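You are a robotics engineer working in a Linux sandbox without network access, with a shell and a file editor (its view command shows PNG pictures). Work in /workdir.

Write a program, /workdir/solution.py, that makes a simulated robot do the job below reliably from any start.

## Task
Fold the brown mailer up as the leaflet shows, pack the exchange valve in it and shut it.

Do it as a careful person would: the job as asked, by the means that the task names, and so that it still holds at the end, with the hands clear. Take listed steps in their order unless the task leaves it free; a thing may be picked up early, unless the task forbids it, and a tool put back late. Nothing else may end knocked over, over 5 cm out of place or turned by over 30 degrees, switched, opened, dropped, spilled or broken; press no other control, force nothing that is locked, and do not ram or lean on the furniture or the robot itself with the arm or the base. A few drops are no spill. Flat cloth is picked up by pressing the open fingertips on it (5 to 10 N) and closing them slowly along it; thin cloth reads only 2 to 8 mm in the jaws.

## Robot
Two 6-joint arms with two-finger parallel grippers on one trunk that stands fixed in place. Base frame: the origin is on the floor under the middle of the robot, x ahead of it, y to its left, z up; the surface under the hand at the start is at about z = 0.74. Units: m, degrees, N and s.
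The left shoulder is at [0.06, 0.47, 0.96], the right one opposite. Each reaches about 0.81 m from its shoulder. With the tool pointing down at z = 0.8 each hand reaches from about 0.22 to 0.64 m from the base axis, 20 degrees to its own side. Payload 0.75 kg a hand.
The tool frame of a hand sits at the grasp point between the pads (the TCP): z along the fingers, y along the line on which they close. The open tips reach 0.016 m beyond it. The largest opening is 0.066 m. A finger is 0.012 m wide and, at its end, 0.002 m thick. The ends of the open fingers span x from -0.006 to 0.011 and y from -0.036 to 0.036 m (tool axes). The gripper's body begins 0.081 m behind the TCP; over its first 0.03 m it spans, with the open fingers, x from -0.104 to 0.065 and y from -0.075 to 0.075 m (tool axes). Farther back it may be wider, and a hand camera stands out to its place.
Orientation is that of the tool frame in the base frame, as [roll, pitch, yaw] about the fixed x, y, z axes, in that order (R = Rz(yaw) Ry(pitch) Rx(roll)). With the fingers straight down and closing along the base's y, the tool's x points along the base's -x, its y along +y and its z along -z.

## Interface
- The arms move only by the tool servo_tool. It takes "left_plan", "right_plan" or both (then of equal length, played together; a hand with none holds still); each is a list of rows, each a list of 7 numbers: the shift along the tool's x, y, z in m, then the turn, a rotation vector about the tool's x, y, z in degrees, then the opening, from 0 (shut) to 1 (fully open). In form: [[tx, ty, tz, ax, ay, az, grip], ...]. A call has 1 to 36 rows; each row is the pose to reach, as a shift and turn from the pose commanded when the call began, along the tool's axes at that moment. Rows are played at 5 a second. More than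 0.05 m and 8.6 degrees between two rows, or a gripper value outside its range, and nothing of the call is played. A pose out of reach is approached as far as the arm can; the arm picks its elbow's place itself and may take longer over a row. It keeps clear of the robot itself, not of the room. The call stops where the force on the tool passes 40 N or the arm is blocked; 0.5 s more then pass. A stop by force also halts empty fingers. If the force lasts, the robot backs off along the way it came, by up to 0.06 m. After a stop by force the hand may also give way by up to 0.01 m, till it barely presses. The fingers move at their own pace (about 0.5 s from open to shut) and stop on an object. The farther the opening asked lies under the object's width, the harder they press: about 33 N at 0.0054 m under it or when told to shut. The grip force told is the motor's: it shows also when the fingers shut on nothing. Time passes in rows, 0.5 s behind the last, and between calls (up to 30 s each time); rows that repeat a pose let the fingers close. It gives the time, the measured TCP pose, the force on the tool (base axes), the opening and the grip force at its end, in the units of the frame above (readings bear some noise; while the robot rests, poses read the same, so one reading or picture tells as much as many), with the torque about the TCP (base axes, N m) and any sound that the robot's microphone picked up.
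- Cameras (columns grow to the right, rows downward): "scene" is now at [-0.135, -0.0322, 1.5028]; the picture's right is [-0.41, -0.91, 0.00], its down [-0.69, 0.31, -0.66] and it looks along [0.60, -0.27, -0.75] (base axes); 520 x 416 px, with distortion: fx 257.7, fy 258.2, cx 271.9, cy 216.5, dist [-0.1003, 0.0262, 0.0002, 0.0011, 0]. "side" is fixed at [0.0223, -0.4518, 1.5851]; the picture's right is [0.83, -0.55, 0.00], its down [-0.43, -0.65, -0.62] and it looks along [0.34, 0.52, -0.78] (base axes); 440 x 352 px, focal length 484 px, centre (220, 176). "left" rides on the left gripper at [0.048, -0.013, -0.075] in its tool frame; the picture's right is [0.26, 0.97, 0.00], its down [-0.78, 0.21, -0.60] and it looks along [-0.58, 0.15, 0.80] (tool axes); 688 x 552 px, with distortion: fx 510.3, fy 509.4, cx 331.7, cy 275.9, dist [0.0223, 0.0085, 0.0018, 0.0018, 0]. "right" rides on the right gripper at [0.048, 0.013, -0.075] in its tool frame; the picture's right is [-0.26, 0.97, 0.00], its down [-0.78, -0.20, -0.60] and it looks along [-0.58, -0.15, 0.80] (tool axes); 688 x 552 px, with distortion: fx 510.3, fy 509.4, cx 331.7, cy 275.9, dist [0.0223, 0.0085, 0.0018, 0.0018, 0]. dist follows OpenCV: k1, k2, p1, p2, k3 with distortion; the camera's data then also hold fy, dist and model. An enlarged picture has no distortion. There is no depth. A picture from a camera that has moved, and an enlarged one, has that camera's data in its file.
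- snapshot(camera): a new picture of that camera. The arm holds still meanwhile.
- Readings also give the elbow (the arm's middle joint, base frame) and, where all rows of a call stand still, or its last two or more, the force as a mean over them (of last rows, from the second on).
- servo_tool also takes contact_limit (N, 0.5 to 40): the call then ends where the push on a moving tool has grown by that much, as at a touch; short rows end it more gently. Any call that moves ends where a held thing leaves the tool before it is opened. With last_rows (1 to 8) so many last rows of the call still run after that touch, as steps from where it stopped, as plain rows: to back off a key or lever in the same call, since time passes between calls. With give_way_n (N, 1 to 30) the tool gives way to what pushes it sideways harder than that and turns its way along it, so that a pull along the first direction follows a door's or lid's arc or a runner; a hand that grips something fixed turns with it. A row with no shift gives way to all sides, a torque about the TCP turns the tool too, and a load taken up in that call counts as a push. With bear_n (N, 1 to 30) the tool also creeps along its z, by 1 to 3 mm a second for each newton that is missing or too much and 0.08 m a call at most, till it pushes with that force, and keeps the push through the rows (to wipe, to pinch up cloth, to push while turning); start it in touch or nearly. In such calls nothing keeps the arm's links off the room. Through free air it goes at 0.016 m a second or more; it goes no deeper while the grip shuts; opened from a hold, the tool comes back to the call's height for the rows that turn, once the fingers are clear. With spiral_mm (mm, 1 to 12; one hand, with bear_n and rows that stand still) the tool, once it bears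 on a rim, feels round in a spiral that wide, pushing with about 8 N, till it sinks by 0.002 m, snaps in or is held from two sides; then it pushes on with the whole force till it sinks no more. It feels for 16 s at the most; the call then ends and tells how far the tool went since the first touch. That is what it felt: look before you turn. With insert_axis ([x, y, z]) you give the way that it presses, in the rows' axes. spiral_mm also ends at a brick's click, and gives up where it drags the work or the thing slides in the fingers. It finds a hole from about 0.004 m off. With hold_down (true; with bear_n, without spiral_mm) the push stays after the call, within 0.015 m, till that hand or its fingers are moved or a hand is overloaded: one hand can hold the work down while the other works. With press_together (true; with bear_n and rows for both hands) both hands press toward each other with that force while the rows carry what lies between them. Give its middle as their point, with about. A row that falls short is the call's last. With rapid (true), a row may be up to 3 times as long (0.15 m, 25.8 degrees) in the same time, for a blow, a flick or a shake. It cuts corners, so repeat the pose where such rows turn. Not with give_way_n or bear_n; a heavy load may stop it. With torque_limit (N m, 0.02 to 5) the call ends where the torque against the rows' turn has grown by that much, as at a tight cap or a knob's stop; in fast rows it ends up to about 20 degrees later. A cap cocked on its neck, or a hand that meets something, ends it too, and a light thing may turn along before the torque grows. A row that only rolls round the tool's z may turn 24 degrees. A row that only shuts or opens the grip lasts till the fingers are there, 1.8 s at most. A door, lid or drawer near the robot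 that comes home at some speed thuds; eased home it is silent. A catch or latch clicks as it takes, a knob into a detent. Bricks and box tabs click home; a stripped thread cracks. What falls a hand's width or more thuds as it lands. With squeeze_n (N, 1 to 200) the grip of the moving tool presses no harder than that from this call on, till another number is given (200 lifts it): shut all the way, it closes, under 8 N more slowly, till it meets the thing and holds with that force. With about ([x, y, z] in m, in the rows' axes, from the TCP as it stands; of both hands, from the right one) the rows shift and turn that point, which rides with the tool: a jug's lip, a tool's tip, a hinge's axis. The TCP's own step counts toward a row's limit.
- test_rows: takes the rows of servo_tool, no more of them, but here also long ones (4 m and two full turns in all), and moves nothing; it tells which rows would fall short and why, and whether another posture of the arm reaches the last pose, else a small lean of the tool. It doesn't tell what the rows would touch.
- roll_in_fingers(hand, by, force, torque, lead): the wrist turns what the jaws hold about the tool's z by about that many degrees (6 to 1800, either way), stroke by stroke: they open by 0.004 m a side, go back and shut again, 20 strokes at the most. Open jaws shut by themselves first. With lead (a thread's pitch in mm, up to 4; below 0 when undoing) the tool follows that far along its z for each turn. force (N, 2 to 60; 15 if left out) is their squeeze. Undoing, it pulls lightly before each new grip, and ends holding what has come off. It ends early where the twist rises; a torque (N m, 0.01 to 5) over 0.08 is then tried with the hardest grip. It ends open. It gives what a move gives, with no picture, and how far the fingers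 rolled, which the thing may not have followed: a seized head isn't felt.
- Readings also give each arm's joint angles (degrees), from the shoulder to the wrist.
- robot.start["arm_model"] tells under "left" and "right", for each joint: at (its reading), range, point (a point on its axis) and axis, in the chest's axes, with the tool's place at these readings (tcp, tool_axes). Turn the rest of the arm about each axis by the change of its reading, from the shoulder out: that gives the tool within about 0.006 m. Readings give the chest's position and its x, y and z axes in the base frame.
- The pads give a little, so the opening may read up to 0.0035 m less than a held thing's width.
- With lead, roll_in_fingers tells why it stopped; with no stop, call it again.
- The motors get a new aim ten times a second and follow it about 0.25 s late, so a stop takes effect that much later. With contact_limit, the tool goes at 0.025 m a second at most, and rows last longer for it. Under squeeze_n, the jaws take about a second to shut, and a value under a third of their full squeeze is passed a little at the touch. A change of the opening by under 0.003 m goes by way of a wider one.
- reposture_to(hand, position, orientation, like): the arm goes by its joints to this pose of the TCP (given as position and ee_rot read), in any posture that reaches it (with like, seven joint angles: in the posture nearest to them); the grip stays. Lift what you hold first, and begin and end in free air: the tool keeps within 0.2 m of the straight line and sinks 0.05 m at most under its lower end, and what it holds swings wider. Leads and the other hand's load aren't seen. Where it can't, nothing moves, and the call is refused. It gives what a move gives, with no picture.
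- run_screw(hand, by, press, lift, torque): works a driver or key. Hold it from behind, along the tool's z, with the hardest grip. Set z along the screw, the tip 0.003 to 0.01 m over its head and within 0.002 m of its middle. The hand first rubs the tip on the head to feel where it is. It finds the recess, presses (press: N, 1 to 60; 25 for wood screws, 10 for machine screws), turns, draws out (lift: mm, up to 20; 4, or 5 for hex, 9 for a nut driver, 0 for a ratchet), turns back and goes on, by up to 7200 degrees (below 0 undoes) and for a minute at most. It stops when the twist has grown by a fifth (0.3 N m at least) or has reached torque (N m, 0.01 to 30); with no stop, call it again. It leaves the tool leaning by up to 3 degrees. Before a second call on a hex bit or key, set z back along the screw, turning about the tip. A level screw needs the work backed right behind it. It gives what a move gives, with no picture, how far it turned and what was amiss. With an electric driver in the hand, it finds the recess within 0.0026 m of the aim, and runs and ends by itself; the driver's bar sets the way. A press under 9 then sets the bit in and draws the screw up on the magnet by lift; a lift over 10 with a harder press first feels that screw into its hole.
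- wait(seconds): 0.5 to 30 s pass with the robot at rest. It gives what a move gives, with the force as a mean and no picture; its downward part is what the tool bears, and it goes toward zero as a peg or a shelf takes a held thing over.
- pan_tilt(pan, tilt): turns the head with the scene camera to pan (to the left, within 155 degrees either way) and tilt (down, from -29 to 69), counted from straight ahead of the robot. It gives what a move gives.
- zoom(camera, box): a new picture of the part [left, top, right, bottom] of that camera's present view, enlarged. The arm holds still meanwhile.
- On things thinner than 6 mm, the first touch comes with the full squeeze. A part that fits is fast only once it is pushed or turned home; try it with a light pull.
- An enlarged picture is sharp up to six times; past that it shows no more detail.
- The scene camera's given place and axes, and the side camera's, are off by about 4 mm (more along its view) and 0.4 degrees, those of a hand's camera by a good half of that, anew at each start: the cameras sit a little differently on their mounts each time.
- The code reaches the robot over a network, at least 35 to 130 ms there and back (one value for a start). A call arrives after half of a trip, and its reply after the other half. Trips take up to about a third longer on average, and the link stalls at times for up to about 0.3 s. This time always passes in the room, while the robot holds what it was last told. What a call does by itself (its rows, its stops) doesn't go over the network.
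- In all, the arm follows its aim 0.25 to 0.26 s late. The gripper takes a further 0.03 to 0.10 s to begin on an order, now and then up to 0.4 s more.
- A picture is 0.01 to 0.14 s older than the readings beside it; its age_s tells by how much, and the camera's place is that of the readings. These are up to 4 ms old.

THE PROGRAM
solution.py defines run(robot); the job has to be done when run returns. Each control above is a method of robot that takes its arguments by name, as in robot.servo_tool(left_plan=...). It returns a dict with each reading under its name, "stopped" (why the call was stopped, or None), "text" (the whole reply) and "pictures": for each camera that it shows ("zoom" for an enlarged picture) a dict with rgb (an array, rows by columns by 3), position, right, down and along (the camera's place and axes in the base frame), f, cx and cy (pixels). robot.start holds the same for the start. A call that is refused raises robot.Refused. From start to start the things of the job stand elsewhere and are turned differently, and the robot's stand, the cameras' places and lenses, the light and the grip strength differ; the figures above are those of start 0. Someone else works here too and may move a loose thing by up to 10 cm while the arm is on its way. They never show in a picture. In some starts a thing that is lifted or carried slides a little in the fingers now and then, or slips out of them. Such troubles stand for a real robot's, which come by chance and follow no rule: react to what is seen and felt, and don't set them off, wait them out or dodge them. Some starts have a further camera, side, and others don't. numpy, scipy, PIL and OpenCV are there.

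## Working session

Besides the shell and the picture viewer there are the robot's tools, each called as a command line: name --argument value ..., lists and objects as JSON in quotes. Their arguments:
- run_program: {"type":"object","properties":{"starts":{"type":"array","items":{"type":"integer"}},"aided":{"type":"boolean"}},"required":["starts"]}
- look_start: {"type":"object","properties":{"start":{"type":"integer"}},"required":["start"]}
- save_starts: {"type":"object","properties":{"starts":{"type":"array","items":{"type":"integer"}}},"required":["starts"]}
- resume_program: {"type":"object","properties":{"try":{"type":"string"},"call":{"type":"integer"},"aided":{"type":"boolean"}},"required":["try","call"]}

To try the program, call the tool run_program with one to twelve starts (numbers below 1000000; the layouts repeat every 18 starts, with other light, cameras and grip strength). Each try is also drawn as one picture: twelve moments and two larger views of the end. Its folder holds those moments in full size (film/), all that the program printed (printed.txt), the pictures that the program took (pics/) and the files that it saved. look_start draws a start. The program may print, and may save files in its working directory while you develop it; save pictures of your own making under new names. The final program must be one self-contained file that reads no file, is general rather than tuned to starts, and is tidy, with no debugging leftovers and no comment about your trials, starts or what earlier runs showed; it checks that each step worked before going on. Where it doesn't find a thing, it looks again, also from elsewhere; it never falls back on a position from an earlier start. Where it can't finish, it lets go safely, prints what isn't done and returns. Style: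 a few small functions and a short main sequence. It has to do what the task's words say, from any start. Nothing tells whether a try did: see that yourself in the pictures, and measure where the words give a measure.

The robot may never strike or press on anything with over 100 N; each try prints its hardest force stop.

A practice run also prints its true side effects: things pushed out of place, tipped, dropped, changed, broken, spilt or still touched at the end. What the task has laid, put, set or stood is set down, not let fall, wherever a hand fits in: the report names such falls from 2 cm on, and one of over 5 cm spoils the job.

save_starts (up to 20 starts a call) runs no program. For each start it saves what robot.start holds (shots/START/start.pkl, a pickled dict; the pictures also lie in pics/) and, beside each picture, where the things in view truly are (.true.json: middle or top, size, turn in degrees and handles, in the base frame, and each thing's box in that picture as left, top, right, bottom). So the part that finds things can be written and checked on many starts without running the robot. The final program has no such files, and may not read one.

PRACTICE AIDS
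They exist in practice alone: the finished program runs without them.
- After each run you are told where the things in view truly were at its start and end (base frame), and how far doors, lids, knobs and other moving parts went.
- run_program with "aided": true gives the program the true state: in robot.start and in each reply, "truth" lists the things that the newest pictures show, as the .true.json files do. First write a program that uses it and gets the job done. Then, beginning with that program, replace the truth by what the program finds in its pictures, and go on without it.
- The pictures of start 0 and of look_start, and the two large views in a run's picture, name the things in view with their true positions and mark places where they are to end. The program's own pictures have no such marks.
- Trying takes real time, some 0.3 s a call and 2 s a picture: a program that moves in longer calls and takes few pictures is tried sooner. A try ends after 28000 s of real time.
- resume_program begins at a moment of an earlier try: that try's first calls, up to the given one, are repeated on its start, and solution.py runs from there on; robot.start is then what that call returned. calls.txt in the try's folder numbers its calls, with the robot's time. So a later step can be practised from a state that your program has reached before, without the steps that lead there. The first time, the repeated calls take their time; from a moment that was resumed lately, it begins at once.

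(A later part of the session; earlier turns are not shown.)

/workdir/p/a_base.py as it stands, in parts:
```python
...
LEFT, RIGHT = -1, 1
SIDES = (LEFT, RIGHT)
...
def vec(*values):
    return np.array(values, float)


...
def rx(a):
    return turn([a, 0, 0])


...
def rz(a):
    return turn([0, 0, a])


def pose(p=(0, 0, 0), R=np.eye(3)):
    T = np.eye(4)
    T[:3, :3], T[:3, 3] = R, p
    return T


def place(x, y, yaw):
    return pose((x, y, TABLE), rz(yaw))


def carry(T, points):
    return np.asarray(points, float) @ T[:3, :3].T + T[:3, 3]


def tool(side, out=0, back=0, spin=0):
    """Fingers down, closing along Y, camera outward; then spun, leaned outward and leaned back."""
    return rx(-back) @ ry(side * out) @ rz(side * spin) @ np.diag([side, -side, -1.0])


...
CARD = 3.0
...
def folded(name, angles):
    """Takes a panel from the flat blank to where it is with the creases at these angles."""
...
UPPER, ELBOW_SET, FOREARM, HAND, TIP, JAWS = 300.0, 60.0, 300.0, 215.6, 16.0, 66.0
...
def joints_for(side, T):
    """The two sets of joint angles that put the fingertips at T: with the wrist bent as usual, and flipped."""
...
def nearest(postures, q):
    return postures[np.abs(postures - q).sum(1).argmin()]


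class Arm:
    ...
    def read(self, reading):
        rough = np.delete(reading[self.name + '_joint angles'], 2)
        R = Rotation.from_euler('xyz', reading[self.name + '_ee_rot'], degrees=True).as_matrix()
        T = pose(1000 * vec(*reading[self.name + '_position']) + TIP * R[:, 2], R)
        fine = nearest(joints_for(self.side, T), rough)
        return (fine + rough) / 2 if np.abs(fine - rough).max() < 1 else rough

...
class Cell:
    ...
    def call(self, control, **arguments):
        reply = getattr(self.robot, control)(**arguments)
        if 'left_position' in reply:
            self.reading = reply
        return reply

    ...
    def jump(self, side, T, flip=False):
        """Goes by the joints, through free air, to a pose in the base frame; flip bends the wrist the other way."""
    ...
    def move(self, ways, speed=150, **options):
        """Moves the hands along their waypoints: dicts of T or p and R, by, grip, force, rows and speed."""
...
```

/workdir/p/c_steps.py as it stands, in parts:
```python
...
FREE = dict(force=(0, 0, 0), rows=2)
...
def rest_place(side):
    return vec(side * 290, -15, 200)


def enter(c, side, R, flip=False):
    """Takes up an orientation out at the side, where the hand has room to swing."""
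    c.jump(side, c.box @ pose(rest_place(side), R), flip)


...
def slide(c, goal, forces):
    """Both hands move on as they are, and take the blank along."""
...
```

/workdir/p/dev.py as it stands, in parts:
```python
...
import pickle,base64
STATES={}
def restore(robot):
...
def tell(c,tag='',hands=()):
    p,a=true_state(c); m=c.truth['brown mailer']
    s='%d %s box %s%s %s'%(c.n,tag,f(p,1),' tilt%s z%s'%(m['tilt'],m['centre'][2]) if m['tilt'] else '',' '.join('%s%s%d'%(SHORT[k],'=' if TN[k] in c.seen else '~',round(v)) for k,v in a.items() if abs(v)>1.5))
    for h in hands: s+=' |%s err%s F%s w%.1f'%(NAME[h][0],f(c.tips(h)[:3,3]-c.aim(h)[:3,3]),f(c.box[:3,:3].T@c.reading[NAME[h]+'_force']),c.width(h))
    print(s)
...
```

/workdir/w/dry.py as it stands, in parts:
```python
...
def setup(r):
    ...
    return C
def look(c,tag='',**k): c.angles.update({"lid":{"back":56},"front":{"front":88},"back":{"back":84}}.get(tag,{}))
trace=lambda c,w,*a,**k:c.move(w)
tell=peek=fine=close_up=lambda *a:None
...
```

View /workdir/w/a.png

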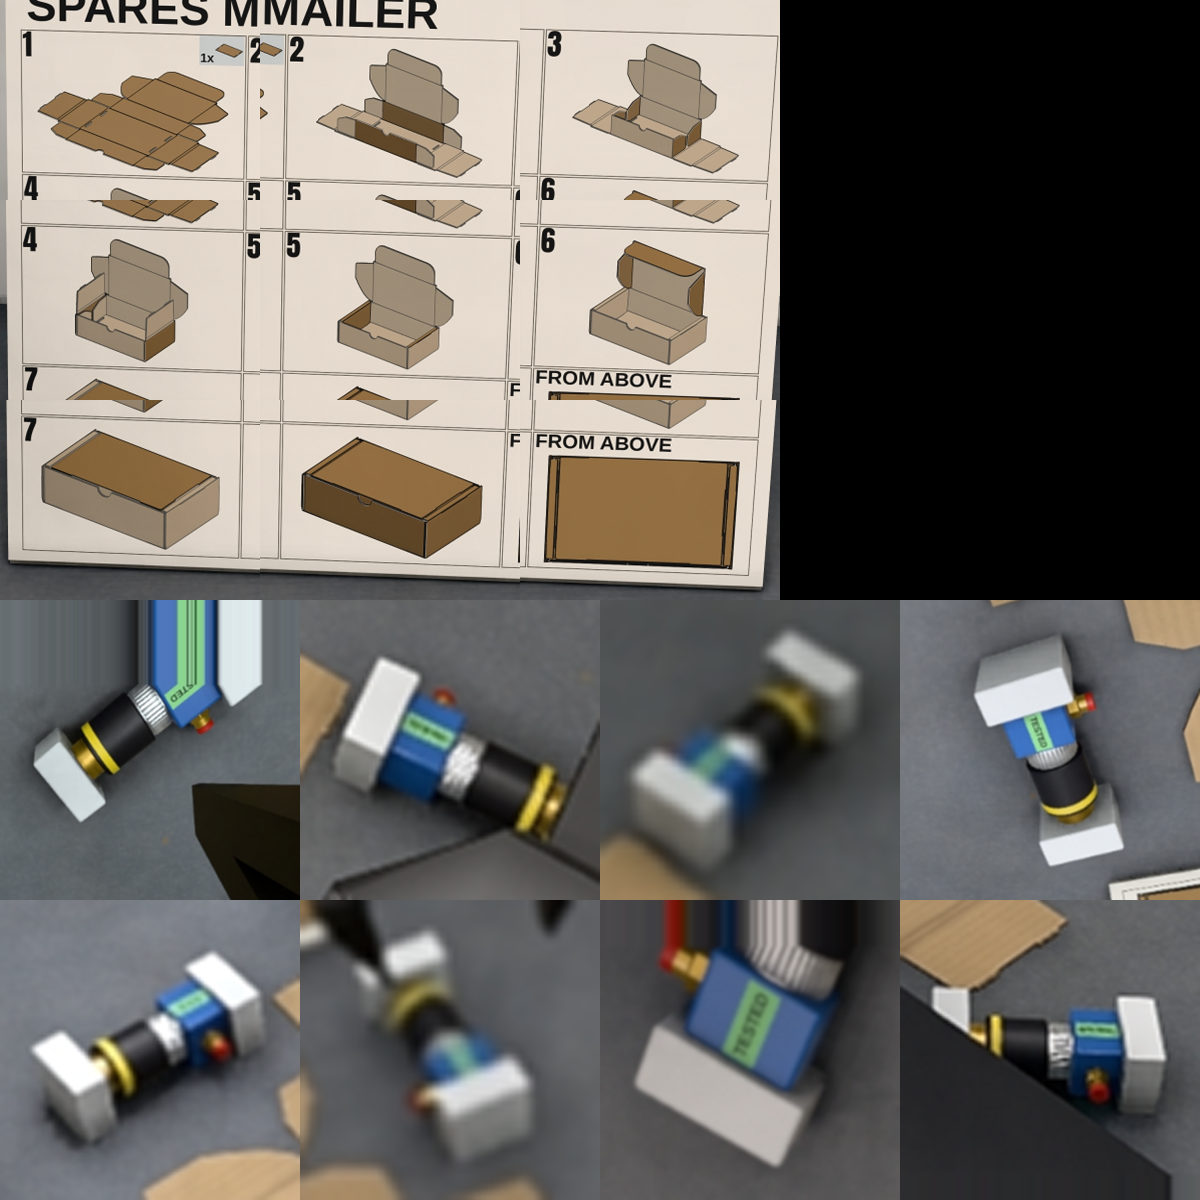

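```bash
cd /workdir && cat >> p/c_steps.py <<'E'


def fold_wings(c):
    def held(s, a):
        return folded(('wing', s), {**c.angles, ('wing', s): a}) @ pose((s * 111, 190, CARD / 2), rx(-90) @ tool(s, 78))

    def squeezed(s, a):
        lid = folded('lid', c.angles)
        p = carry(folded(('wing', s), {('wing', s): a}), (s * 124, 183, 0))
        grip = p[2] + np.interp(a, (50, 110), (15, 0))
        return dict(T=lid @ pose(p - (0, 0, grip / 2), rx(-90) @ tool(s, 78)), grip=grip)

    for s in SIDES:
        enter(c, s, held(s, 0)[:3, :3], flip=True)
    c.move({s: [dict(p=held(s, 0)[:3, 3] + (s * 70, 0, 0), grip=50), dict(T=held(s, 0), speed=80), dict(grip=0, rows=6), dict(rows=2)]
            for s in SIDES}); tell(c,'wings held',SIDES)
    slide(c, place(400, 0, -90), {s: (0, 0, 0) for s in SIDES}); tell(c,'slid',SIDES)
    c.move({s: [dict(T=held(s, a)) for a in range(5, 101, 5)] for s in SIDES}); tell(c,'100',SIDES)
    c.call('wait', seconds=5); tell(c,'100',SIDES)
    c.move({s: [dict(T=held(s, a)) for a in range(94, 51, -6)] + [dict(grip=25, rows=3), dict(T=held(s, 52) @ pose((0, 0, -45)))]
            for s in SIDES}); tell(c,'off',SIDES)
    c.move({s: [{**squeezed(s, 50), 'by': vec(s * 45, 0, 0)}] + [squeezed(s, a) for a in range(50, 156, 7)] for s in SIDES}, speed=100); tell(c,'155',SIDES)
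    c.call('wait', seconds=7); tell(c,'155',SIDES)
    c.move({s: [squeezed(s, a) for a in range(140, 79, -15)] + [dict(by=vec(s * 70, 0, 0)), dict(p=rest_place(s))] for s in SIDES})


def fold_flap(c):
    def held(a, down=0):
        T = folded('flap', {**c.angles, 'flap': a}) @ pose((0, 253, CARD / 2), rx(-90) @ tool(RIGHT, 25))
        return dict(T=T, force=(0, 0, -down))

    T = held(0)['T']
    enter(c, RIGHT, T[:3, :3])
    c.move({RIGHT: [dict(p=T[:3, 3] + (150, 0, 70), grip=50), dict(p=T[:3, 3] + (20, 0, 55)), dict(T=T, speed=80),
                    dict(grip=0, rows=6), dict(rows=2), held(0, 8)]}); tell(c,'flap held',[RIGHT])
    c.move({RIGHT: [held(a, np.interp(a, (0, 100), (8, 5))) for a in range(5, 101, 5)]}); tell(c,'100',[RIGHT])
    c.call('wait', seconds=3); tell(c,'100',[RIGHT])
    c.move({RIGHT: [held(a) for a in range(94, 51, -6)] + [dict(grip=25, rows=3), dict(T=held(52)['T'] @ pose((0, 0, -50))),
                    dict(p=rest_place(RIGHT))]})


def pack(c):
    lean = pose(R=rx(13))
    here = np.linalg.inv(c.box) @ c.valve
    yaw = np.degrees(np.arctan2(here[1, 0], here[0, 0]))
    along = pose((here[0, 3], here[1, 3], 0), rz((yaw + 90) % 180 - 90))

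    def at(frame, y, z):
        return frame @ pose((0, y, z + 23), rx(13)) @ pose((0, 0, -11), tool(RIGHT))

    c.jump(RIGHT, c.box @ at(along, -25, 120))
    c.move({RIGHT: [dict(grip=JAWS), dict(T=at(along, 0, 0), speed=100), dict(rows=2), dict(grip=0), dict(rows=3)]}); tell(c,'grip',[RIGHT])
    inside = np.eye(4)
    c.move({RIGHT: [dict(T=at(along, 0, 15), force=(0, 0, 3), speed=50), dict(T=at(inside, -22, 15), by=vec(190, 0, 0)),
                    dict(by=vec(0, 0, 65)), dict(T=at(inside, -22, 80)), dict(T=at(inside, -22, 35), speed=80),
                    dict(T=at(inside, 6, 12), speed=60), dict(T=at(inside, 6, 3), force=(0, 0, 0), speed=20), dict(rows=2)]}); tell(c,'set',[RIGHT])
    c.move({RIGHT: [dict(grip=46, rows=4), dict(T=at(inside, -2, 40), speed=60), dict(T=at(inside, -35, 80)), dict(p=rest_place(RIGHT))]})


def shut(c):
    def at(lid, flap, push=0):
        T = folded('flap', {**c.angles, 'lid': lid, 'flap': flap})
        R = tool(LEFT, 25, np.interp(lid, (0, 65), (-10, -45)))
        return dict(p=carry(T, (20, 257, -1)), R=R, force=T[:3, 2] * push)

    stop = rz(26) @ tool(RIGHT, 62)
    behind = carry(folded('back', c.angles), (25, 90, -3))
    enter(c, RIGHT, stop, flip=True)
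    enter(c, LEFT, at(0, 0)['R'])
    first = at(0, c.angles['flap'])['p']
    c.move({RIGHT: [dict(p=behind + (130, 40, 40), grip=0), dict(p=behind + (0, 15, 0)), dict(p=behind, speed=30)],
            LEFT: [dict(p=first + (-150, 0, 60), grip=0), dict(p=first + (0, 0, 30)), dict(p=first, speed=60)]}); tell(c,'ready',SIDES)
    way = [at(0, 70, 3), at(4, 88, 5)] + [at(a, np.interp(a, (4, 30, 60), (88, 100, 106)), 6) for a in range(9, 78, 4)]
    trace(c, {LEFT: way}, 3, speed=100)
    c.move({LEFT: [at(77, 88), dict(by=vec(0, -15, 15), speed=60)]}); tell(c,'let',[LEFT])
    c.move({LEFT: [dict(by=vec(0, 0, 45)), dict(p=(0, -35, 115), R=tool(LEFT, 25, -20)), dict(p=(0, -40, 61), speed=50), dict(force=(0, 0, -3), rows=3), dict(rows=5)]}); tell(c,'pressed',[LEFT])
    c.move({LEFT: [FREE, dict(by=vec(0, 0, 60)), dict(p=rest_place(LEFT))],
            RIGHT: [dict(by=vec(0, 15, 0), speed=50), dict(by=vec(130, 25, 40)), dict(p=rest_place(RIGHT))]})
E
cat > p/e5.py <<'E'
def run(robot):
    c=setup(robot)
    fold_wings(c); look(c,'wings')
    fold_flap(c); look(c,'flap')
    pack(c); look(c,'packed')
    shut(c); look(c,'shut'); c.call('wait',seconds=10); look(c,'end')
E
python - <<'E'
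s=open('/workdir/w/dry.py').read()
s=s.replace('"back":{"back":84}}','"back":{"back":84},"flap":{"flap":50,"lid":0}}')
open('/workdir/w/dry.py','w').write(s)
E
python w/dry.py p/e5.py 54 146
```

```text
fold_wings -1 F q1max 50 q3 -99..96 q4 -85..-45 q5 -46..56 q2max 134 step 15 slab 81 table 91 hands 4 rail-rail at [-86, 43, 134]  LID 0 [-111, 67, 132]
fold_wings 1 F q1max 43 q3 -101..92 q4 -84..-50 q5 -46..46 q2max 135 step 15 slab 81 table 91 hands 2 rail-rail at [83, 43, 133]  LID 0 [111, 67, 132]
fold_flap 1 N q1max 48 q3 -170..28 q4 4..86 q5 -85..102 q2max 144 step 42 slab 55 table 84 hands 239   LID 0 [0, 70, 195]
fold_flap 1 F q1max -16 q3 -42..-42 q4 -6..-6 q5 -28..-28 q2max 148 step 131 slab 141 table 190 hands 537   
pack 1 N q1max 54 q3 -16..-5 q4 33..66 q5 -61..-23 q2max 114 step 9 slab 109 table 83 hands 174   LID 0 [234, 80, 27]
shut 1 F q1max 70 q3 -125..-112 q4 -91..-74 q5 48..68 q2max 104 step 8 slab 213 table 30 hands 354   LID 0 [25, 76, 32]
shut -1 N q1max 41 q3 -89..36 q4 22..70 q5 -95..54 q2max 126 step 22 slab 28 table 65 hands 51   LID 0 [20, 54, 193]
```

```bash
cd /workdir && cat > w/t.py <<'E'
import sys; sys.path.insert(0,'/workdir/p')
from a_base import *
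def path(tag,s,Ts,box=place(400,0,-90),flips=(0,1)):
    for fl in flips:
        try:
            q=joints_for(s,box@Ts[0])[fl]; Q=[q]
            for T in Ts[1:]: Q.append(nearest(joints_for(s,box@T),Q[-1]))
        except Trouble: print(tag,'unreach'); return
        Q=np.array(Q); print(tag,'NF'[fl],'min',Q.min(0).round().astype(int),'max',Q.max(0).round().astype(int),'step',abs(np.diff(Q,axis=0)).max().round() if len(Q)>1 else '')
if __name__=='__main__':
  ang={'back':86}
  for X in (0,40):
    for lean in (-15,0,10,55,70):
        path('flap X%d lean%d'%(X,lean),RIGHT,[folded('flap',{**ang,'flap':a})@pose((X,253,1.5),rx(-90)@tool(RIGHT,lean)) for a in range(0,101,5)],flips=(0,))
  for sw in (20,26):
    for lean in (45,52,60): path('stop %d %d'%(sw,lean),RIGHT,[pose((25,64,32),rz(sw)@tool(RIGHT,lean))],flips=(0,))
  for lean in (0,10,50,60):
    for b0,b1 in ((-10,-45),(0,-35),(-20,-55)):
        path('tuck %d %d %d'%(lean,b0,b1),LEFT,[pose(carry(folded('flap',{**ang,'lid':l,'flap':100}),(20,257,-1)),tool(LEFT,lean,np.interp(l,(0,65),(b0,b1)))) for l in range(0,78,4)],flips=(0,))
E
python w/t.py
```

```text
flap X0 lean-15 unreach
flap X0 lean0 unreach
flap X0 lean10 unreach
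flap X0 lean55 N min [  35   27   72   61   22 -171] max [ 48  40 109 172  62 172] step 343.0
flap X0 lean70 N min [  33   32   81   86   43 -178] max [ 40  41 105 146  62 174] step 351.0
flap X40 lean-15 unreach
flap X40 lean0 unreach
flap X40 lean10 unreach
flap X40 lean55 N min [  31   23   80   63   26 -175] max [ 44  37 116 167  66 171] step 345.0
flap X40 lean70 N min [  29   29   87   86   47 -180] max [ 36  38 111 142  66 172] step 352.0
stop 20 45 N min [  33   57   62   52   61 -103] max [  33   57   62   52   61 -103] step 
stop 20 52 N min [  32   59   63   60   63 -110] max [  32   59   63   60   63 -110] step 
stop 20 60 N min [  30   62   63   69   66 -117] max [  30   62   63   69   66 -117] step 
stop 26 45 N min [  33   61   54   49   67 -104] max [  33   61   54   49   67 -104] step 
stop 26 52 N min [  31   63   55   57   70 -109] max [  31   63   55   57   70 -109] step 
stop 26 60 N min [  30   66   54   65   73 -115] max [  30   66   54   65   73 -115] step 
tuck 0 -10 -45 unreach
tuck 0 0 -35 unreach
tuck 0 -20 -55 N min [ 58  41  26 -67  60 -33] max [ 77  57  79 -17  87  27] step 10.0
tuck 10 -10 -45 N min [ 52  35  34 -63  43 -38] max [73 51 89 -2 80 25] step 8.0
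tuck 10 0 -35 unreach
tuck 10 -20 -55 N min [ 55  34  51 -78  46 -34] max [ 76  44  90 -11  66  38] step 5.0
tuck 50 -10 -45 N min [  42   27   82 -180   14 -178] max [ 60  36 114 180  36 168] step 360.0
tuck 50 0 -35 N min [  40   27   76   55   16 -176] max [ 57  36 112 166  45 171] step 347.0
tuck 50 -20 -55 N min [  44   26   88  -36  -42 -180] max [ 62  39 115 130  27 -15] step 166.0
tuck 60 -10 -45 N min [  40   29   87   80   29 -175] max [ 55  39 115 163  44 177] step 352.0
tuck 60 0 -35 N min [  38   30   82   75   30 -175] max [ 53  38 113 152  45 178] step 353.0
tuck 60 -20 -55 N min [  41   29   91   89   28 -175] max [ 57  41 116 170  50 177] step 352.0
```

```bash
cd /workdir && python - <<'E'
s=open('p/c_steps.py').read()
a=s.index("    c.move({s: [dict(T=held(s, a)) for a in range(5, 101, 5)]"); b=s.index("    c.move({s: [{**squeezed(s, 50)")
s=s[:a]+'''    for s in SIDES:
        c.move({s: [dict(T=held(s, a)) for a in range(5, 106, 5)]}); tell(c,'105',SIDES)
        c.call('wait', seconds=4); tell(c,'105',SIDES)
        c.move({s: [dict(T=held(s, a)) for a in range(99, 53, -5)]})
    c.move({s: [dict(grip=25, rows=3), dict(T=held(s, 54) @ pose((0, 0, -45)))] for s in SIDES}); tell(c,'off',SIDES)
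'''+s[b:]
s=s.replace("pose((0, 253, CARD / 2), rx(-90) @ tool(RIGHT, 25))","pose((52, 253, CARD / 2), rx(-90) @ tool(RIGHT, 58))")
s=s.replace("""    enter(c, RIGHT, T[:3, :3])
    c.move({RIGHT: [dict(p=T[:3, 3] + (150, 0, 70), grip=50), dict(p=T[:3, 3] + (20, 0, 55)), dict(T=T, speed=80),""","""    enter(c, RIGHT, T[:3, :3], flip=True)
    c.move({RIGHT: [dict(T=T @ pose((0, 0, -70)), grip=50), dict(T=T, speed=80),""")
s=s.replace("dict(T=held(52)['T'] @ pose((0, 0, -50)))","dict(T=held(52)['T'] @ pose((0, 0, -70)))")
s=s.replace("R = tool(LEFT, 25, np.interp(lid, (0, 65), (-10, -45)))","R = tool(LEFT, 12, np.interp(lid, (0, 65), (-22, -55)))").replace("carry(T, (20, 257, -1))","carry(T, (30, 257, -1))")
s=s.replace("rz(26) @ tool(RIGHT, 62)","rz(28) @ tool(RIGHT, 52)").replace("(25, 90, -3)","(55, 90, -3)").replace("enter(c, RIGHT, stop, flip=True)","enter(c, RIGHT, stop)")
s=s.replace("dict(p=(0, -35, 115), R=tool(LEFT, 25, -20))","dict(p=(0, -35, 115), R=tool(LEFT, 12, -35))")
open('p/c_steps.py','w').write(s)
E
cat > p/e5.py <<'E'
def run(robot):
    c=setup(robot)
    fold_flap(c); look(c,'flap')
    fold_wings(c); look(c,'wings')
    pack(c); look(c,'packed')
    shut(c); look(c,'shut'); c.call('wait',seconds=10); look(c,'end')
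E
python w/dry.py p/e5.py 54 146; ./mk p/e5.py 54 146
```

```text
fold_flap 1 F q1max 38 q3 -114..-14 q4 -68..-28 q5 -87..87 q2max 143 step 14 slab 131 table 89 hands 343   LID 0 [52, 70, 195]
fold_wings -1 F q1max 50 q3 -99..102 q4 -85..-44 q5 -50..57 q2max 133 step 14 slab 85 table 91 hands 113   LID 0 [-111, 68, 132]
fold_wings 1 F q1max 44 q3 -101..98 q4 -84..-49 q5 -50..47 q2max 135 step 14 slab 85 table 91 hands 74   LID 0 [111, 68, 132]
pack 1 N q1max 54 q3 -16..-5 q4 33..66 q5 -61..-23 q2max 114 step 9 slab 109 table 83 hands 174   LID 0 [234, 80, 27]
shut 1 N q1max 63 q3 46..56 q4 71..87 q5 -127..-110 q2max 103 step 8 slab 214 table 48 hands 325   LID 0 [55, 76, 32]
shut -1 N q1max 46 q3 -74..8 q4 27..77 q5 -65..40 q2max 133 step 11 slab 17 table 53 hands 43  SLAB [30, -72, 84] LID 8 [30, 54, 193]
```

resume_program --try "054_start4" --call 146 --aided true

```text
start 4: the program crashed; ended at 541 s after 24 calls; force stops 0; side effects: mailer lid is still touched; mailer left dust is still touched; exchange valve is still touched; picture: runs/055_start4/film.png
truly, at the start (base frame, m): brown mailer middle [0.32, 0.021, 0.741], turned -83.0 degrees; exchange valve middle [0.491, -0.175, 0.763], turned 6.0 degrees; brown mailer inside top [0.324, 0.021, 0.743], turned -83.0 degrees; brown mailer right wall top middle [0.339, -0.138, 0.741], turned to 0.0 degrees (shut 90.0, open 0.0); brown mailer right inner wall middle [0.342, -0.17, 0.741], turned to 0.0 degrees (shut 90.0, open 0.0); brown mailer right outer wall middle [0.335, -0.106, 0.741], turned to -0.0 degrees (shut 90.0, open 0.0); brown mailer right front ear middle [0.248, -0.109, 0.741], turned to -0.0 degrees (shut 90.0, open 0.0); brown mailer left outer wall middle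 [0.306, 0.148, 0.741], turned to -0.0 degrees (shut 90.0, open 0.0); brown mailer left back ear middle [0.393, 0.151, 0.741], turned to 0.0 degrees (shut 90.0, open 0.0); brown mailer left wall top middle [0.302, 0.18, 0.741], turned to 0.0 degrees (shut 90.0, open 0.0); brown mailer right back ear middle [0.42, -0.09, 0.741], turned to 0.0 degrees (shut 90.0, open 0.0); brown mailer left inner wall middle [0.299, 0.211, 0.741], turned to 0.0 degrees (shut 90.0, open 0.0); brown mailer left front ear middle [0.221, 0.131, 0.741], turned to -0.0 degrees (shut 90.0, open 0.0); brown mailer back wall middle [0.408, 0.031, 0.741], turned to -0.0 degrees (shut 90.0, open 0.0); brown mailer front wall middle [0.233, 0.011, 0.741], turned to 0.0 degrees (shut 90.0, open 0.0); brown mailer left lid wing middle [0.483, 0.148, 0.741], turned to 0.0 degrees (shut 90.0, open 0.0)
truly, at the end (base frame, m): brown mailer middle [0.328, 0.247, 0.802], turned -102.0 degrees; exchange valve middle [0.578, -0.278, 0.763], turned -91.0 degrees; brown mailer inside top [0.332, 0.247, 0.803], turned -102.0 degrees; brown mailer left lid wing middle [0.388, 0.308, 0.925], turned to 108.5 degrees (shut 90.0, open 0.0); brown mailer lid middle [0.391, 0.226, 0.918], turned to -0.5 degrees (shut 90.0, open 0.0); brown mailer left wall top middle [0.347, 0.337, 0.866], turned to 88.9 degrees (shut 90.0, open 0.0); brown mailer tuck flap middle [0.373, 0.225, 0.991], turned to 54.0 degrees (shut 90.0, open 0.0); brown mailer left inner wall middle [0.347, 0.335, 0.837], turned to 90.4 degrees (shut 90.0, open 0.0); brown mailer left outer wall middle [0.348, 0.342, 0.837], turned to 89.5 degrees (shut 90.0, open 0.0); brown mailer back wall middle [0.387, 0.233, 0.832], turned to 86.1 degrees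 (shut 90.0, open 0.0); brown mailer right lid wing middle [0.351, 0.143, 0.914], turned to 83.9 degrees (shut 90.0, open 0.0); brown mailer front wall middle [0.268, 0.259, 0.829], turned to 85.5 degrees (shut 90.0, open 0.0); brown mailer right wall top middle [0.306, 0.151, 0.853], turned to 93.6 degrees (shut 90.0, open 0.0); brown mailer right back ear middle [0.341, 0.145, 0.825], turned to 89.5 degrees (shut 90.0, open 0.0); brown mailer right inner wall middle [0.308, 0.157, 0.825], turned to 85.7 degrees (shut 90.0, open 0.0); brown mailer right outer wall middle [0.307, 0.15, 0.824], turned to 89.5 degrees (shut 90.0, open 0.0)
truly, parts that move: brown mailer right wall top turns from 90 (shut) to 0 (open) degrees: 0 at the start, 0 to 95 on the way, 93.6 at the end; brown mailer right inner wall turns from 90 (shut) to 0 (open) degrees: 0 at the start, 0 to 111.8 on the way, 85.7 at the end; brown mailer right outer wall turns from 90 (shut) to 0 (open) degrees: -0 at the start, -0 to 90.6 on the way, 89.5 at the end; brown mailer right front ear turns from 90 (shut) to 0 (open) degrees: -0 at the start, -0 to 94.9 on the way, 89.5 at the end; brown mailer left outer wall turns from 90 (shut) to 0 (open) degrees: -0 at the start, -0 to 90.4 on the way, 89.5 at the end; brown mailer left back ear turns from 90 (shut) to 0 (open) degrees: 0 at the start, 0 to 0 on the way, 0 at the end; brown mailer left wall top turns from 90 (shut) to 0 (open) degrees: 0 at the start, 0 to 89.1 on the way, 88.9 at the end; brown mailer right back ear turns from 90 (shut) to 0 (open) degrees: 0 at the start, 0 to 93 on the way, 89.5 at the end
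04.0, 5.0, -90.9] front~86 back=86 flap=54 Lfe~90 Lbe~90 Lo=90 Lt=89 Li=90 Lw=158 Rfe=90 Rbe=90 Ro=90 Rt=94 Ri=86 Rw=147 |l err[-6, 5, 0] F[-4, -4, 1] w16.4 |r err[7, 5, -1] F[5, -3, 2] w17.0
166 155 box [403.0, 10.0, -91.5] front~86 back=86 flap=54 Lfe~90 Lbe~90 Lo=90 Lt=89 Li=90 Lw=160 Rfe=90 Rbe=90 Ro=90 Rt=94 Ri=86 Rw=144 |l err[-1, 4, 0] F[-2, -2, 2] w18.2 |r err[3, 3, -1] F[3, -2, 2] w18.6
168 wings box [330.0, 247.0, -102.3] tilt4 z0.802 front=86 back=86 flap=54 Lfe~90 Lbe~90 Lo=90 Lt=89 Li=90 Lw=108 Rfe~90 Rbe=90 Ro=90 Rt=94 Ri=86 Rw=84
170 grip box [328.0, 247.0, -102.1] tilt4 z0.802 front=86 back=86 flap=54 Lfe~90 Lbe~90 Lo=90 Lt=89 Li=90 Lw=108 Rfe~90 Rbe=90 Ro=90 Rt=94 Ri=86 Rw=84 |r err[0, 1, -1] F[2, -3, 1] w34.9
Traceback (most recent call last):
  File "solution.py", line 732, in run
    pack(c); look(c,'packed')
    ~~~~^^^
  File "solution.py", line 703, in pack
    c.move({RIGHT: [dict(T=at(along, 0, 15), force=(0, 0, 3), speed=50), dict(T=at(inside, -22, 15), by=vec(190, 0, 0)),
    ~~~~~~^^^^^^^^^^^^^^^^^^^^^^^^^^^^^^^^^^^^^^^^^^^^^^^^^^^^^^^^^^^^^^^^^^^^^^^^^^^^^^^^^^^^^^^^^^^^^^^^^^^^^^^^^^^^^^
  File "solution.py", line 289, in move
    plans = {NAME[s] + '_plan': self.plan(s, own[:36]) for s, own in rows.items()}
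                                ~~~~~~~~~^^^^^^^^^^^^^
  File "solution.py", line 276, in plan
    q = nearest(arm.solve(self.box @ T), arm.q)
                ~~~~~~~~~^^^^^^^^^^^^^^
  File "solution.py", line 197, in solve
    return joints_for(self.side, pose(-self.shift) @ T) - self.offset
           ~~~~~~~~~~^^^^^^^^^^^^^^^^^^^^^^^^^^^^^^^^^^
  File "solution.py", line 156, in joints_for
    raise Trouble(f'a place is out of the {NAME[side]} arm\'s reach')
<run_path>.Trouble: a place is out of the right arm's reach
```

```bash
cd /workdir && python - <<'E'
s=open('p/dev.py').read()
s=s.replace("for k,v in a.items() if abs(v)>1.5))","for k,v in a.items() if abs(v)>1.5 and (not tag or abs(v-LAST.get(k,-99))>1.4 or tag in('resumed','end'))))\n    LAST.update({k:v for k,v in a.items() if abs(v-LAST.get(k,-99))>1.4})")
s=s.replace("STATES={}","STATES={}; LAST={}")
open('p/dev.py','w').write(s)
E
cat > w/pr.sh <<'E'
#!/bin/bash
grep -v '^ *File\|^ *\^\|^ *~\|^    ' /workdir/runs/$(printf %03d $1)_*/printed.txt | cut -c1-200
E
chmod +x w/pr.sh; w/pr.sh 55 | sed 's/ Lfe.*Li=90//; s/ Rfe.*Ri=86//'; ls runs/055_start4/film
```

```text
147 resumed box [437.0, 9.0, -94.1] front=86 back~86 Lw=2
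149 flap held box [437.0, 9.0, -94.0] front=86 back=86 Lw=2 |r err[0, 1, -1] F[2, -1, 9] w2.1
150 100 box [437.0, 9.0, -94.0] tilt1 z0.743 front=86 back=86 lid=4 flap=97 Lw=2 |r err[1, 1, 0] F[4, -2, 8] w2.1
151 100 box [437.0, 9.0, -94.0] tilt2 z0.743 front=86 back=86 lid=4 flap=98 Lw=2 |r err[0, 1, 0] F[2, -3, 7] w2.1
153 flap box [436.0, 13.0, -93.2] front=86 back~86 flap=54 Lw=2
156 wings held box [436.0, 14.0, -94.1] front~86 back=86 flap=54 |l err[2, 1, 1] F[-2, -4, 2] w1.9 |r err[0, 0, -1] F[3, -2, 2] w2.2
157 slid box [400.0, 3.0, -91.5] front=86 back=86 flap=54 Rw=-2 |l err[0, 0, 2] F[2, 4, -2] w1.9 |r err[-1, -1, 1] F[-2, 3, -3] w2.2
158 105 box [401.0, -3.0, -90.6] front~86 back=86 lid=2 flap=54 Lw=104 |l err[2, 0, 2] F[-3, -2, 3] w1.9 |r err[3, 1, 1] F[-1, 3, -2] w2
159 105 box [401.0, -3.0, -90.6] front~86 back=86 lid=2 flap=54 Lw=105 |l err[3, 0, 1] F[-4, -1, 3] w1.9 |r err[3, 1, 1] F[-1, 3, -3] w2
161 105 box [401.0, 3.0, -91.2] front~86 back=86 flap=54 Lw=55 Rw=102 |l err[-1, 1, 1] F[2, 2, 0] w1.9 |r err[-2, -2, -1] F[3, -2, 0] w2
162 105 box [401.0, 3.0, -91.2] front=86 back=86 flap=54 Lw=55 Rw=103 |l err[-1, 1, 1] F[1, 1, 1] w1.9 |r err[-3, -2, -1] F[2, -2, 0] w2
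164 off box [401.0, 3.0, -90.9] front=86 back~86 flap=54 Lw=55 Rw=53 |l err[0, 0, -2] F[0, 2, -3] w25.0 |r err[0, 1, -1] F[-1, 2, -2] w2
165 155 box [404.0, 5.0, -90.9] front~86 back=86 flap=54 Lw=158 Rw=147 |l err[-6, 5, 0] F[-4, -4, 1] w16.4 |r err[7, 5, -1] F[5, -3, 2] 
166 155 box [403.0, 10.0, -91.5] front~86 back=86 flap=54 Lw=160 Rw=144 |l err[-1, 4, 0] F[-2, -2, 2] w18.2 |r err[3, 3, -1] F[3, -2, 2]
168 wings box [330.0, 247.0, -102.3] tilt4 z0.802 front=86 back=86 flap=54 Lw=108 Rw=84
170 grip box [328.0, 247.0, -102.1] tilt4 z0.802 front=86 back=86 flap=54 Lw=108 Rw=84 |r err[0, 1, -1] F[2, -3, 1] w34.9
Traceback (most recent call last):
<run_path>.Trouble: a place is out of the right arm's reach
00_405s.png
01_427s.png
02_427s.png
03_453s.png
04_453s.png
05_478s.png
06_478s.png
07_507s.png
08_507s.png
09_537s.png
10_537s.png
11_541s.png
```

View /workdir/runs/055_start4/film.png

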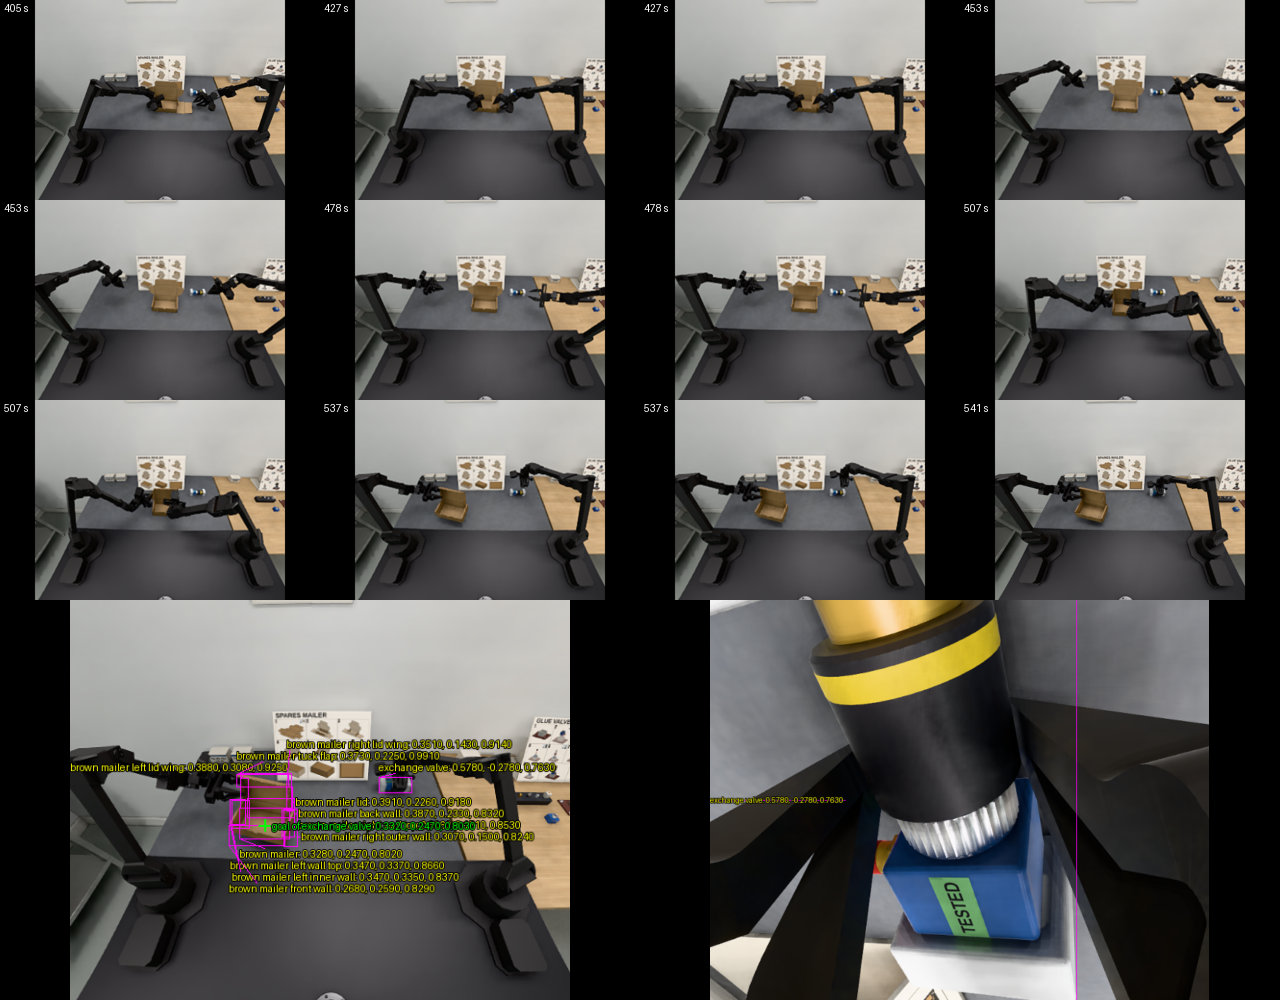

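```bash
cd /workdir && python - <<'E'
s=open('p/c_steps.py').read()
a=s.index("    for s in SIDES:\n        c.move({s: [dict(T=held(s, a)) for a in range(5, 106, 5)]})"); b=s.index("def fold_flap")
s=s[:a]+'''    for s in SIDES:
        c.move({s: [dict(T=held(s, a)) for a in range(5, 106, 5)]}); tell(c,'105',SIDES)
        c.call('wait', seconds=3)
        c.move({s: [dict(T=held(s, a)) for a in range(99, 53, -5)] + [dict(grip=25, rows=3), dict(T=held(s, 54) @ pose((0, 0, -45)))]})
        c.move({s: [{**squeezed(s, 54), 'by': vec(s * 45, 0, 0)}] + [squeezed(s, a) for a in range(54, 153, 7)]}, speed=100); tell(c,'155',SIDES)
    c.call('wait', seconds=7); tell(c,'155',SIDES)
    c.move({s: [squeezed(s, a) for a in range(140, 109, -15)] + [{**squeezed(s, 90), 'grip': JAWS, 'by': vec(0, -6, 0), 'rows': 3},
                dict(by=vec(s * 70, 0, 0)), dict(p=rest_place(s))] for s in SIDES})


'''+s[b:]
open('p/c_steps.py','w').write(s)
E
cat > p/e5.py <<'E'
def run(robot):
    c=setup(robot)
    fold_wings(c); look(c,'wings')
    pack(c); look(c,'packed')
    shut(c); look(c,'shut'); c.call('wait',seconds=10); look(c,'end')
E
python w/dry.py p/e5.py 55 153; ./mk p/e5.py 55 153
```

```text
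fold_wings -1 F q1max 48 q3 -99..101 q4 -84..-46 q5 -48..54 q2max 133 step 13 slab 79 table 91 hands 113   LID 0 [-111, 66, 132]
fold_wings 1 F q1max 45 q3 -101..97 q4 -84..-51 q5 -49..47 q2max 135 step 13 slab 79 table 91 hands 83   LID 0 [111, 66, 132]
pack 1 N q1max 54 q3 -16..-5 q4 33..66 q5 -61..-23 q2max 114 step 9 slab 109 table 83 hands 174   LID 0 [234, 80, 27]
shut 1 N q1max 63 q3 46..56 q4 71..87 q5 -127..-110 q2max 103 step 8 slab 214 table 48 hands 325   LID 0 [55, 76, 32]
shut -1 N q1max 45 q3 -74..8 q4 27..76 q5 -65..40 q2max 133 step 11 slab 17 table 53 hands 43  SLAB [30, -72, 84] LID 9 [30, 52, 192]
```

resume_program --try "055_start4" --call 153 --aided true

```text
start 4: the program crashed; ended at 574 s after 30 calls; force stops 1, the hardest at 40 N; side effects: mailer flap is still touched; picture: runs/056_start4/film.png
truly, at the start (base frame, m): brown mailer middle [0.32, 0.021, 0.741], turned -83.0 degrees; exchange valve middle [0.491, -0.175, 0.763], turned 6.0 degrees; brown mailer inside top [0.324, 0.021, 0.743], turned -83.0 degrees; brown mailer right wall top middle [0.339, -0.138, 0.741], turned to 0.0 degrees (shut 90.0, open 0.0); brown mailer right inner wall middle [0.342, -0.17, 0.741], turned to 0.0 degrees (shut 90.0, open 0.0); brown mailer right outer wall middle [0.335, -0.106, 0.741], turned to -0.0 degrees (shut 90.0, open 0.0); brown mailer right front ear middle [0.248, -0.109, 0.741], turned to -0.0 degrees (shut 90.0, open 0.0); brown mailer left outer wall middle [0.306, 0.148, 0.741], turned to -0.0 degrees (shut 90.0, open 0.0); brown mailer left back ear middle [0.393, 0.151, 0.741], turned to 0.0 degrees (shut 90.0, open 0.0); brown mailer left wall top middle [0.302, 0.18, 0.741], turned to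 0.0 degrees (shut 90.0, open 0.0); brown mailer right back ear middle [0.42, -0.09, 0.741], turned to 0.0 degrees (shut 90.0, open 0.0); brown mailer left inner wall middle [0.299, 0.211, 0.741], turned to 0.0 degrees (shut 90.0, open 0.0); brown mailer left front ear middle [0.221, 0.131, 0.741], turned to -0.0 degrees (shut 90.0, open 0.0); brown mailer back wall middle [0.408, 0.031, 0.741], turned to -0.0 degrees (shut 90.0, open 0.0); brown mailer front wall middle [0.233, 0.011, 0.741], turned to 0.0 degrees (shut 90.0, open 0.0); brown mailer left lid wing middle [0.483, 0.148, 0.741], turned to 0.0 degrees (shut 90.0, open 0.0)
truly, at the end (base frame, m): brown mailer middle [0.399, 0.035, 0.742], turned -94.0 degrees; exchange valve middle [0.403, 0.035, 0.766], turned -95.0 degrees; brown mailer inside top [0.403, 0.035, 0.743], turned -94.0 degrees; brown mailer tuck flap middle [0.375, 0.037, 0.9], turned to 60.1 degrees (shut 90.0, open 0.0); brown mailer right back ear middle [0.424, -0.062, 0.769], turned to 89.5 degrees (shut 90.0, open 0.0); brown mailer back wall middle [0.457, 0.031, 0.771], turned to 91.3 degrees (shut 90.0, open 0.0); brown mailer lid middle [0.428, 0.033, 0.85], turned to 28.1 degrees (shut 90.0, open 0.0); brown mailer right inner wall middle [0.392, -0.056, 0.77], turned to 84.9 degrees (shut 90.0, open 0.0); brown mailer right wall top middle [0.392, -0.06, 0.799], turned to 95.4 degrees (shut 90.0, open 0.0); brown mailer right outer wall middle [0.391, -0.063, 0.771], turned to 89.5 degrees (shut 90.0, open 0.0); brown mailer right lid wing middle [0.404, -0.062, 0.841], turned to 62.2 degrees (shut 90.0, open 0.0); brown mailer right front ear middle [0.357, -0.057, 0.771], turned to 89.5 degrees (shut 90.0, open 0.0);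 brown mailer left lid wing middle [0.416, 0.119, 0.84], turned to 95.0 degrees (shut 90.0, open 0.0); brown mailer front wall middle [0.338, 0.04, 0.77], turned to 85.5 degrees (shut 90.0, open 0.0); brown mailer left wall top middle [0.406, 0.13, 0.8], turned to 88.5 degrees (shut 90.0, open 0.0); brown mailer left inner wall middle [0.406, 0.126, 0.771], turned to 90.8 degrees (shut 90.0, open 0.0)
truly, parts that move: brown mailer right wall top turns from 90 (shut) to 0 (open) degrees: 0 at the start, 0 to 96.2 on the way, 95.4 at the end; brown mailer right inner wall turns from 90 (shut) to 0 (open) degrees: 0 at the start, 0 to 86.1 on the way, 84.9 at the end; brown mailer right outer wall turns from 90 (shut) to 0 (open) degrees: -0 at the start, -0 to 89.5 on the way, 89.5 at the end; brown mailer right front ear turns from 90 (shut) to 0 (open) degrees: -0 at the start, -0 to 89.5 on the way, 89.5 at the end; brown mailer left outer wall turns from 90 (shut) to 0 (open) degrees: -0 at the start, -0 to 89.5 on the way, 89.5 at the end; brown mailer left back ear turns from 90 (shut) to 0 (open) degrees: 0 at the start, 0 to 0 on the way, 0 at the end; brown mailer left wall top turns from 90 (shut) to 0 (open) degrees: 0 at the start, 0 to 89 on the way, 88.5 at the end; brown mailer right back ear turns from 90 (shut) to 0 (open) degrees: 0 at the start, 0 to 89.5 on the way, 89.5 at the end
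[2, -1, 1] w1.9
158 slid box [400.0, 2.0, -91.4]  |l err[0, 0, 1] F[1, 5, -3] w2.1 |r err[-1, -2, 0] F[-1, 4, -3] w1.9
159 105 box [400.0, -3.0, -90.6] Lw=104 |l err[2, -1, 1] F[-4, 0, 2] w2.1 |r err[2, 0, 0] F[-2, 3, -3] w1.9
162 155 box [405.0, -7.0, -91.7] tilt1 z0.743 Lw=139 |l err[-6, 6, -1] F[-4, -4, 1] w20.3 |r err[8, 4, 2] F[1, 1, -2] w1.9
163 105 box [404.0, -3.0, -91.5] Lw=146 Rw=103 |l err[-4, 4, -1] F[-2, -2, 2] w20.4 |r err[3, 2, -1] F[6, -1, 1] w1.9
166 155 box [402.0, 12.0, -91.2] Lw=159 Rw=133 |l err[-1, 3, -1] F[-2, -2, 1] w20.4 |r err[6, 3, 0] F[4, -3, 1] w19.0
167 155 box [402.0, 19.0, -90.9] Rw=124 |l err[0, 3, -1] F[-1, -1, 0] w20.4 |r err[2, 3, 0] F[2, -2, 1] w20.9
169 wings box [400.0, 36.0, -93.8] Lw=95 Rw=70
171 grip box [400.0, 36.0, -93.8]  |r err[-1, 0, -1] F[3, -5, 4] w34.8
172 set box [401.0, 36.0, -93.2]  |r err[0, -1, -1] F[-5, 0, 6] w34.8
174 packed box [401.0, 36.0, -93.2] 
177 ready box [399.0, 35.0, -94.0]  |l err[3, -2, 1] F[1, 1, 2] w0.0 |r err[1, 4, 2] F[-4, 7, -2] w0.1
178 r3 box [399.0, 35.0, -94.0] back=91 lid=13 |l err[-4, 3, 1] F[3, 5, 4] w0.0
179 r6 box [399.0, 35.0, -94.0] lid=21 |l err[-4, 8, 9] F[2, 1, 7] w0.0
180 r9 box [399.0, 35.0, -94.0] lid=28 Rt=95 |l err[-4, 14, 20] F[0, 2, 10] w0.0
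181 r12 box [399.0, 35.0, -94.0] Rw=66 |l err[-4, 27, 37] F[-1, 4, 23] w0.0
182 r15 box [399.0, 35.0, -94.0] lid=29 flap=59 Ri=84 Rw=64 |l err[-4, 37, 58] F[-3, 3, 32] w0.0
Traceback (most recent call last):
  File "solution.py", line 733, in run
    shut(c); look(c,'shut'); c.call('wait',seconds=10); look(c,'end')
    ~~~~^^^
  File "solution.py", line 724, in shut
    trace(c, {LEFT: way}, 3, speed=100)
    ~~~~~^^^^^^^^^^^^^^^^^^^^^^^^^^^^^^
  File "solution.py", line 363, in trace
    c.move({s:[dict(T=T,grip=g,force=F,speed=1e4) for T,g,F in (r+r[-1:]*n)[i:min(n,i+every)]] for s,r in rows.items()})
    ~~~~~~^^^^^^^^^^^^^^^^^^^^^^^^^^^^^^^^^^^^^^^^^^^^^^^^^^^^^^^^^^^^^^^^^^^^^^^^^^^^^^^^^^^^^^^^^^^^^^^^^^^^^^^^^^^^^^
  File "solution.py", line 300, in move
    raise Trouble(f'a move was stopped ({stopped})')
<run_path>.Trouble: a move was stopped (stopped in row 3 (left hand): the force on the tool passed its limit at 40 N (the readings are from after the stop); the commanded pose is now the measured one)
```

```bash
cd /workdir && w/pr.sh 56 | head -12
```

```text
154 resumed box [436.0, 13.0, -93.2] front~86 back~86 flap=54 Lfe=90 Lbe~90 Lo=90 Lt=89 Li=90 Lw=2 Rfe=90 Rbe=90 Ro=90 Rt=94 Ri=86
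157 wings held box [436.0, 14.0, -94.4]  |l err[1, 1, 0] F[-2, -5, 2] w2.1 |r err[0, 0, -1] F[2, -1, 1] w1.9
158 slid box [400.0, 2.0, -91.4]  |l err[0, 0, 1] F[1, 5, -3] w2.1 |r err[-1, -2, 0] F[-1, 4, -3] w1.9
159 105 box [400.0, -3.0, -90.6] Lw=104 |l err[2, -1, 1] F[-4, 0, 2] w2.1 |r err[2, 0, 0] F[-2, 3, -3] w1.9
162 155 box [405.0, -7.0, -91.7] tilt1 z0.743 Lw=139 |l err[-6, 6, -1] F[-4, -4, 1] w20.3 |r err[8, 4, 2] F[1, 1, -2] w1.9
163 105 box [404.0, -3.0, -91.5] Lw=146 Rw=103 |l err[-4, 4, -1] F[-2, -2, 2] w20.4 |r err[3, 2, -1] F[6, -1, 1] w1.9
166 155 box [402.0, 12.0, -91.2] Lw=159 Rw=133 |l err[-1, 3, -1] F[-2, -2, 1] w20.4 |r err[6, 3, 0] F[4, -3, 1] w19.0
167 155 box [402.0, 19.0, -90.9] Rw=124 |l err[0, 3, -1] F[-1, -1, 0] w20.4 |r err[2, 3, 0] F[2, -2, 1] w20.9
169 wings box [400.0, 36.0, -93.8] Lw=95 Rw=70
171 grip box [400.0, 36.0, -93.8]  |r err[-1, 0, -1] F[3, -5, 4] w34.8
172 set box [401.0, 36.0, -93.2]  |r err[0, -1, -1] F[-5, 0, 6] w34.8
174 packed box [401.0, 36.0, -93.2] 
```

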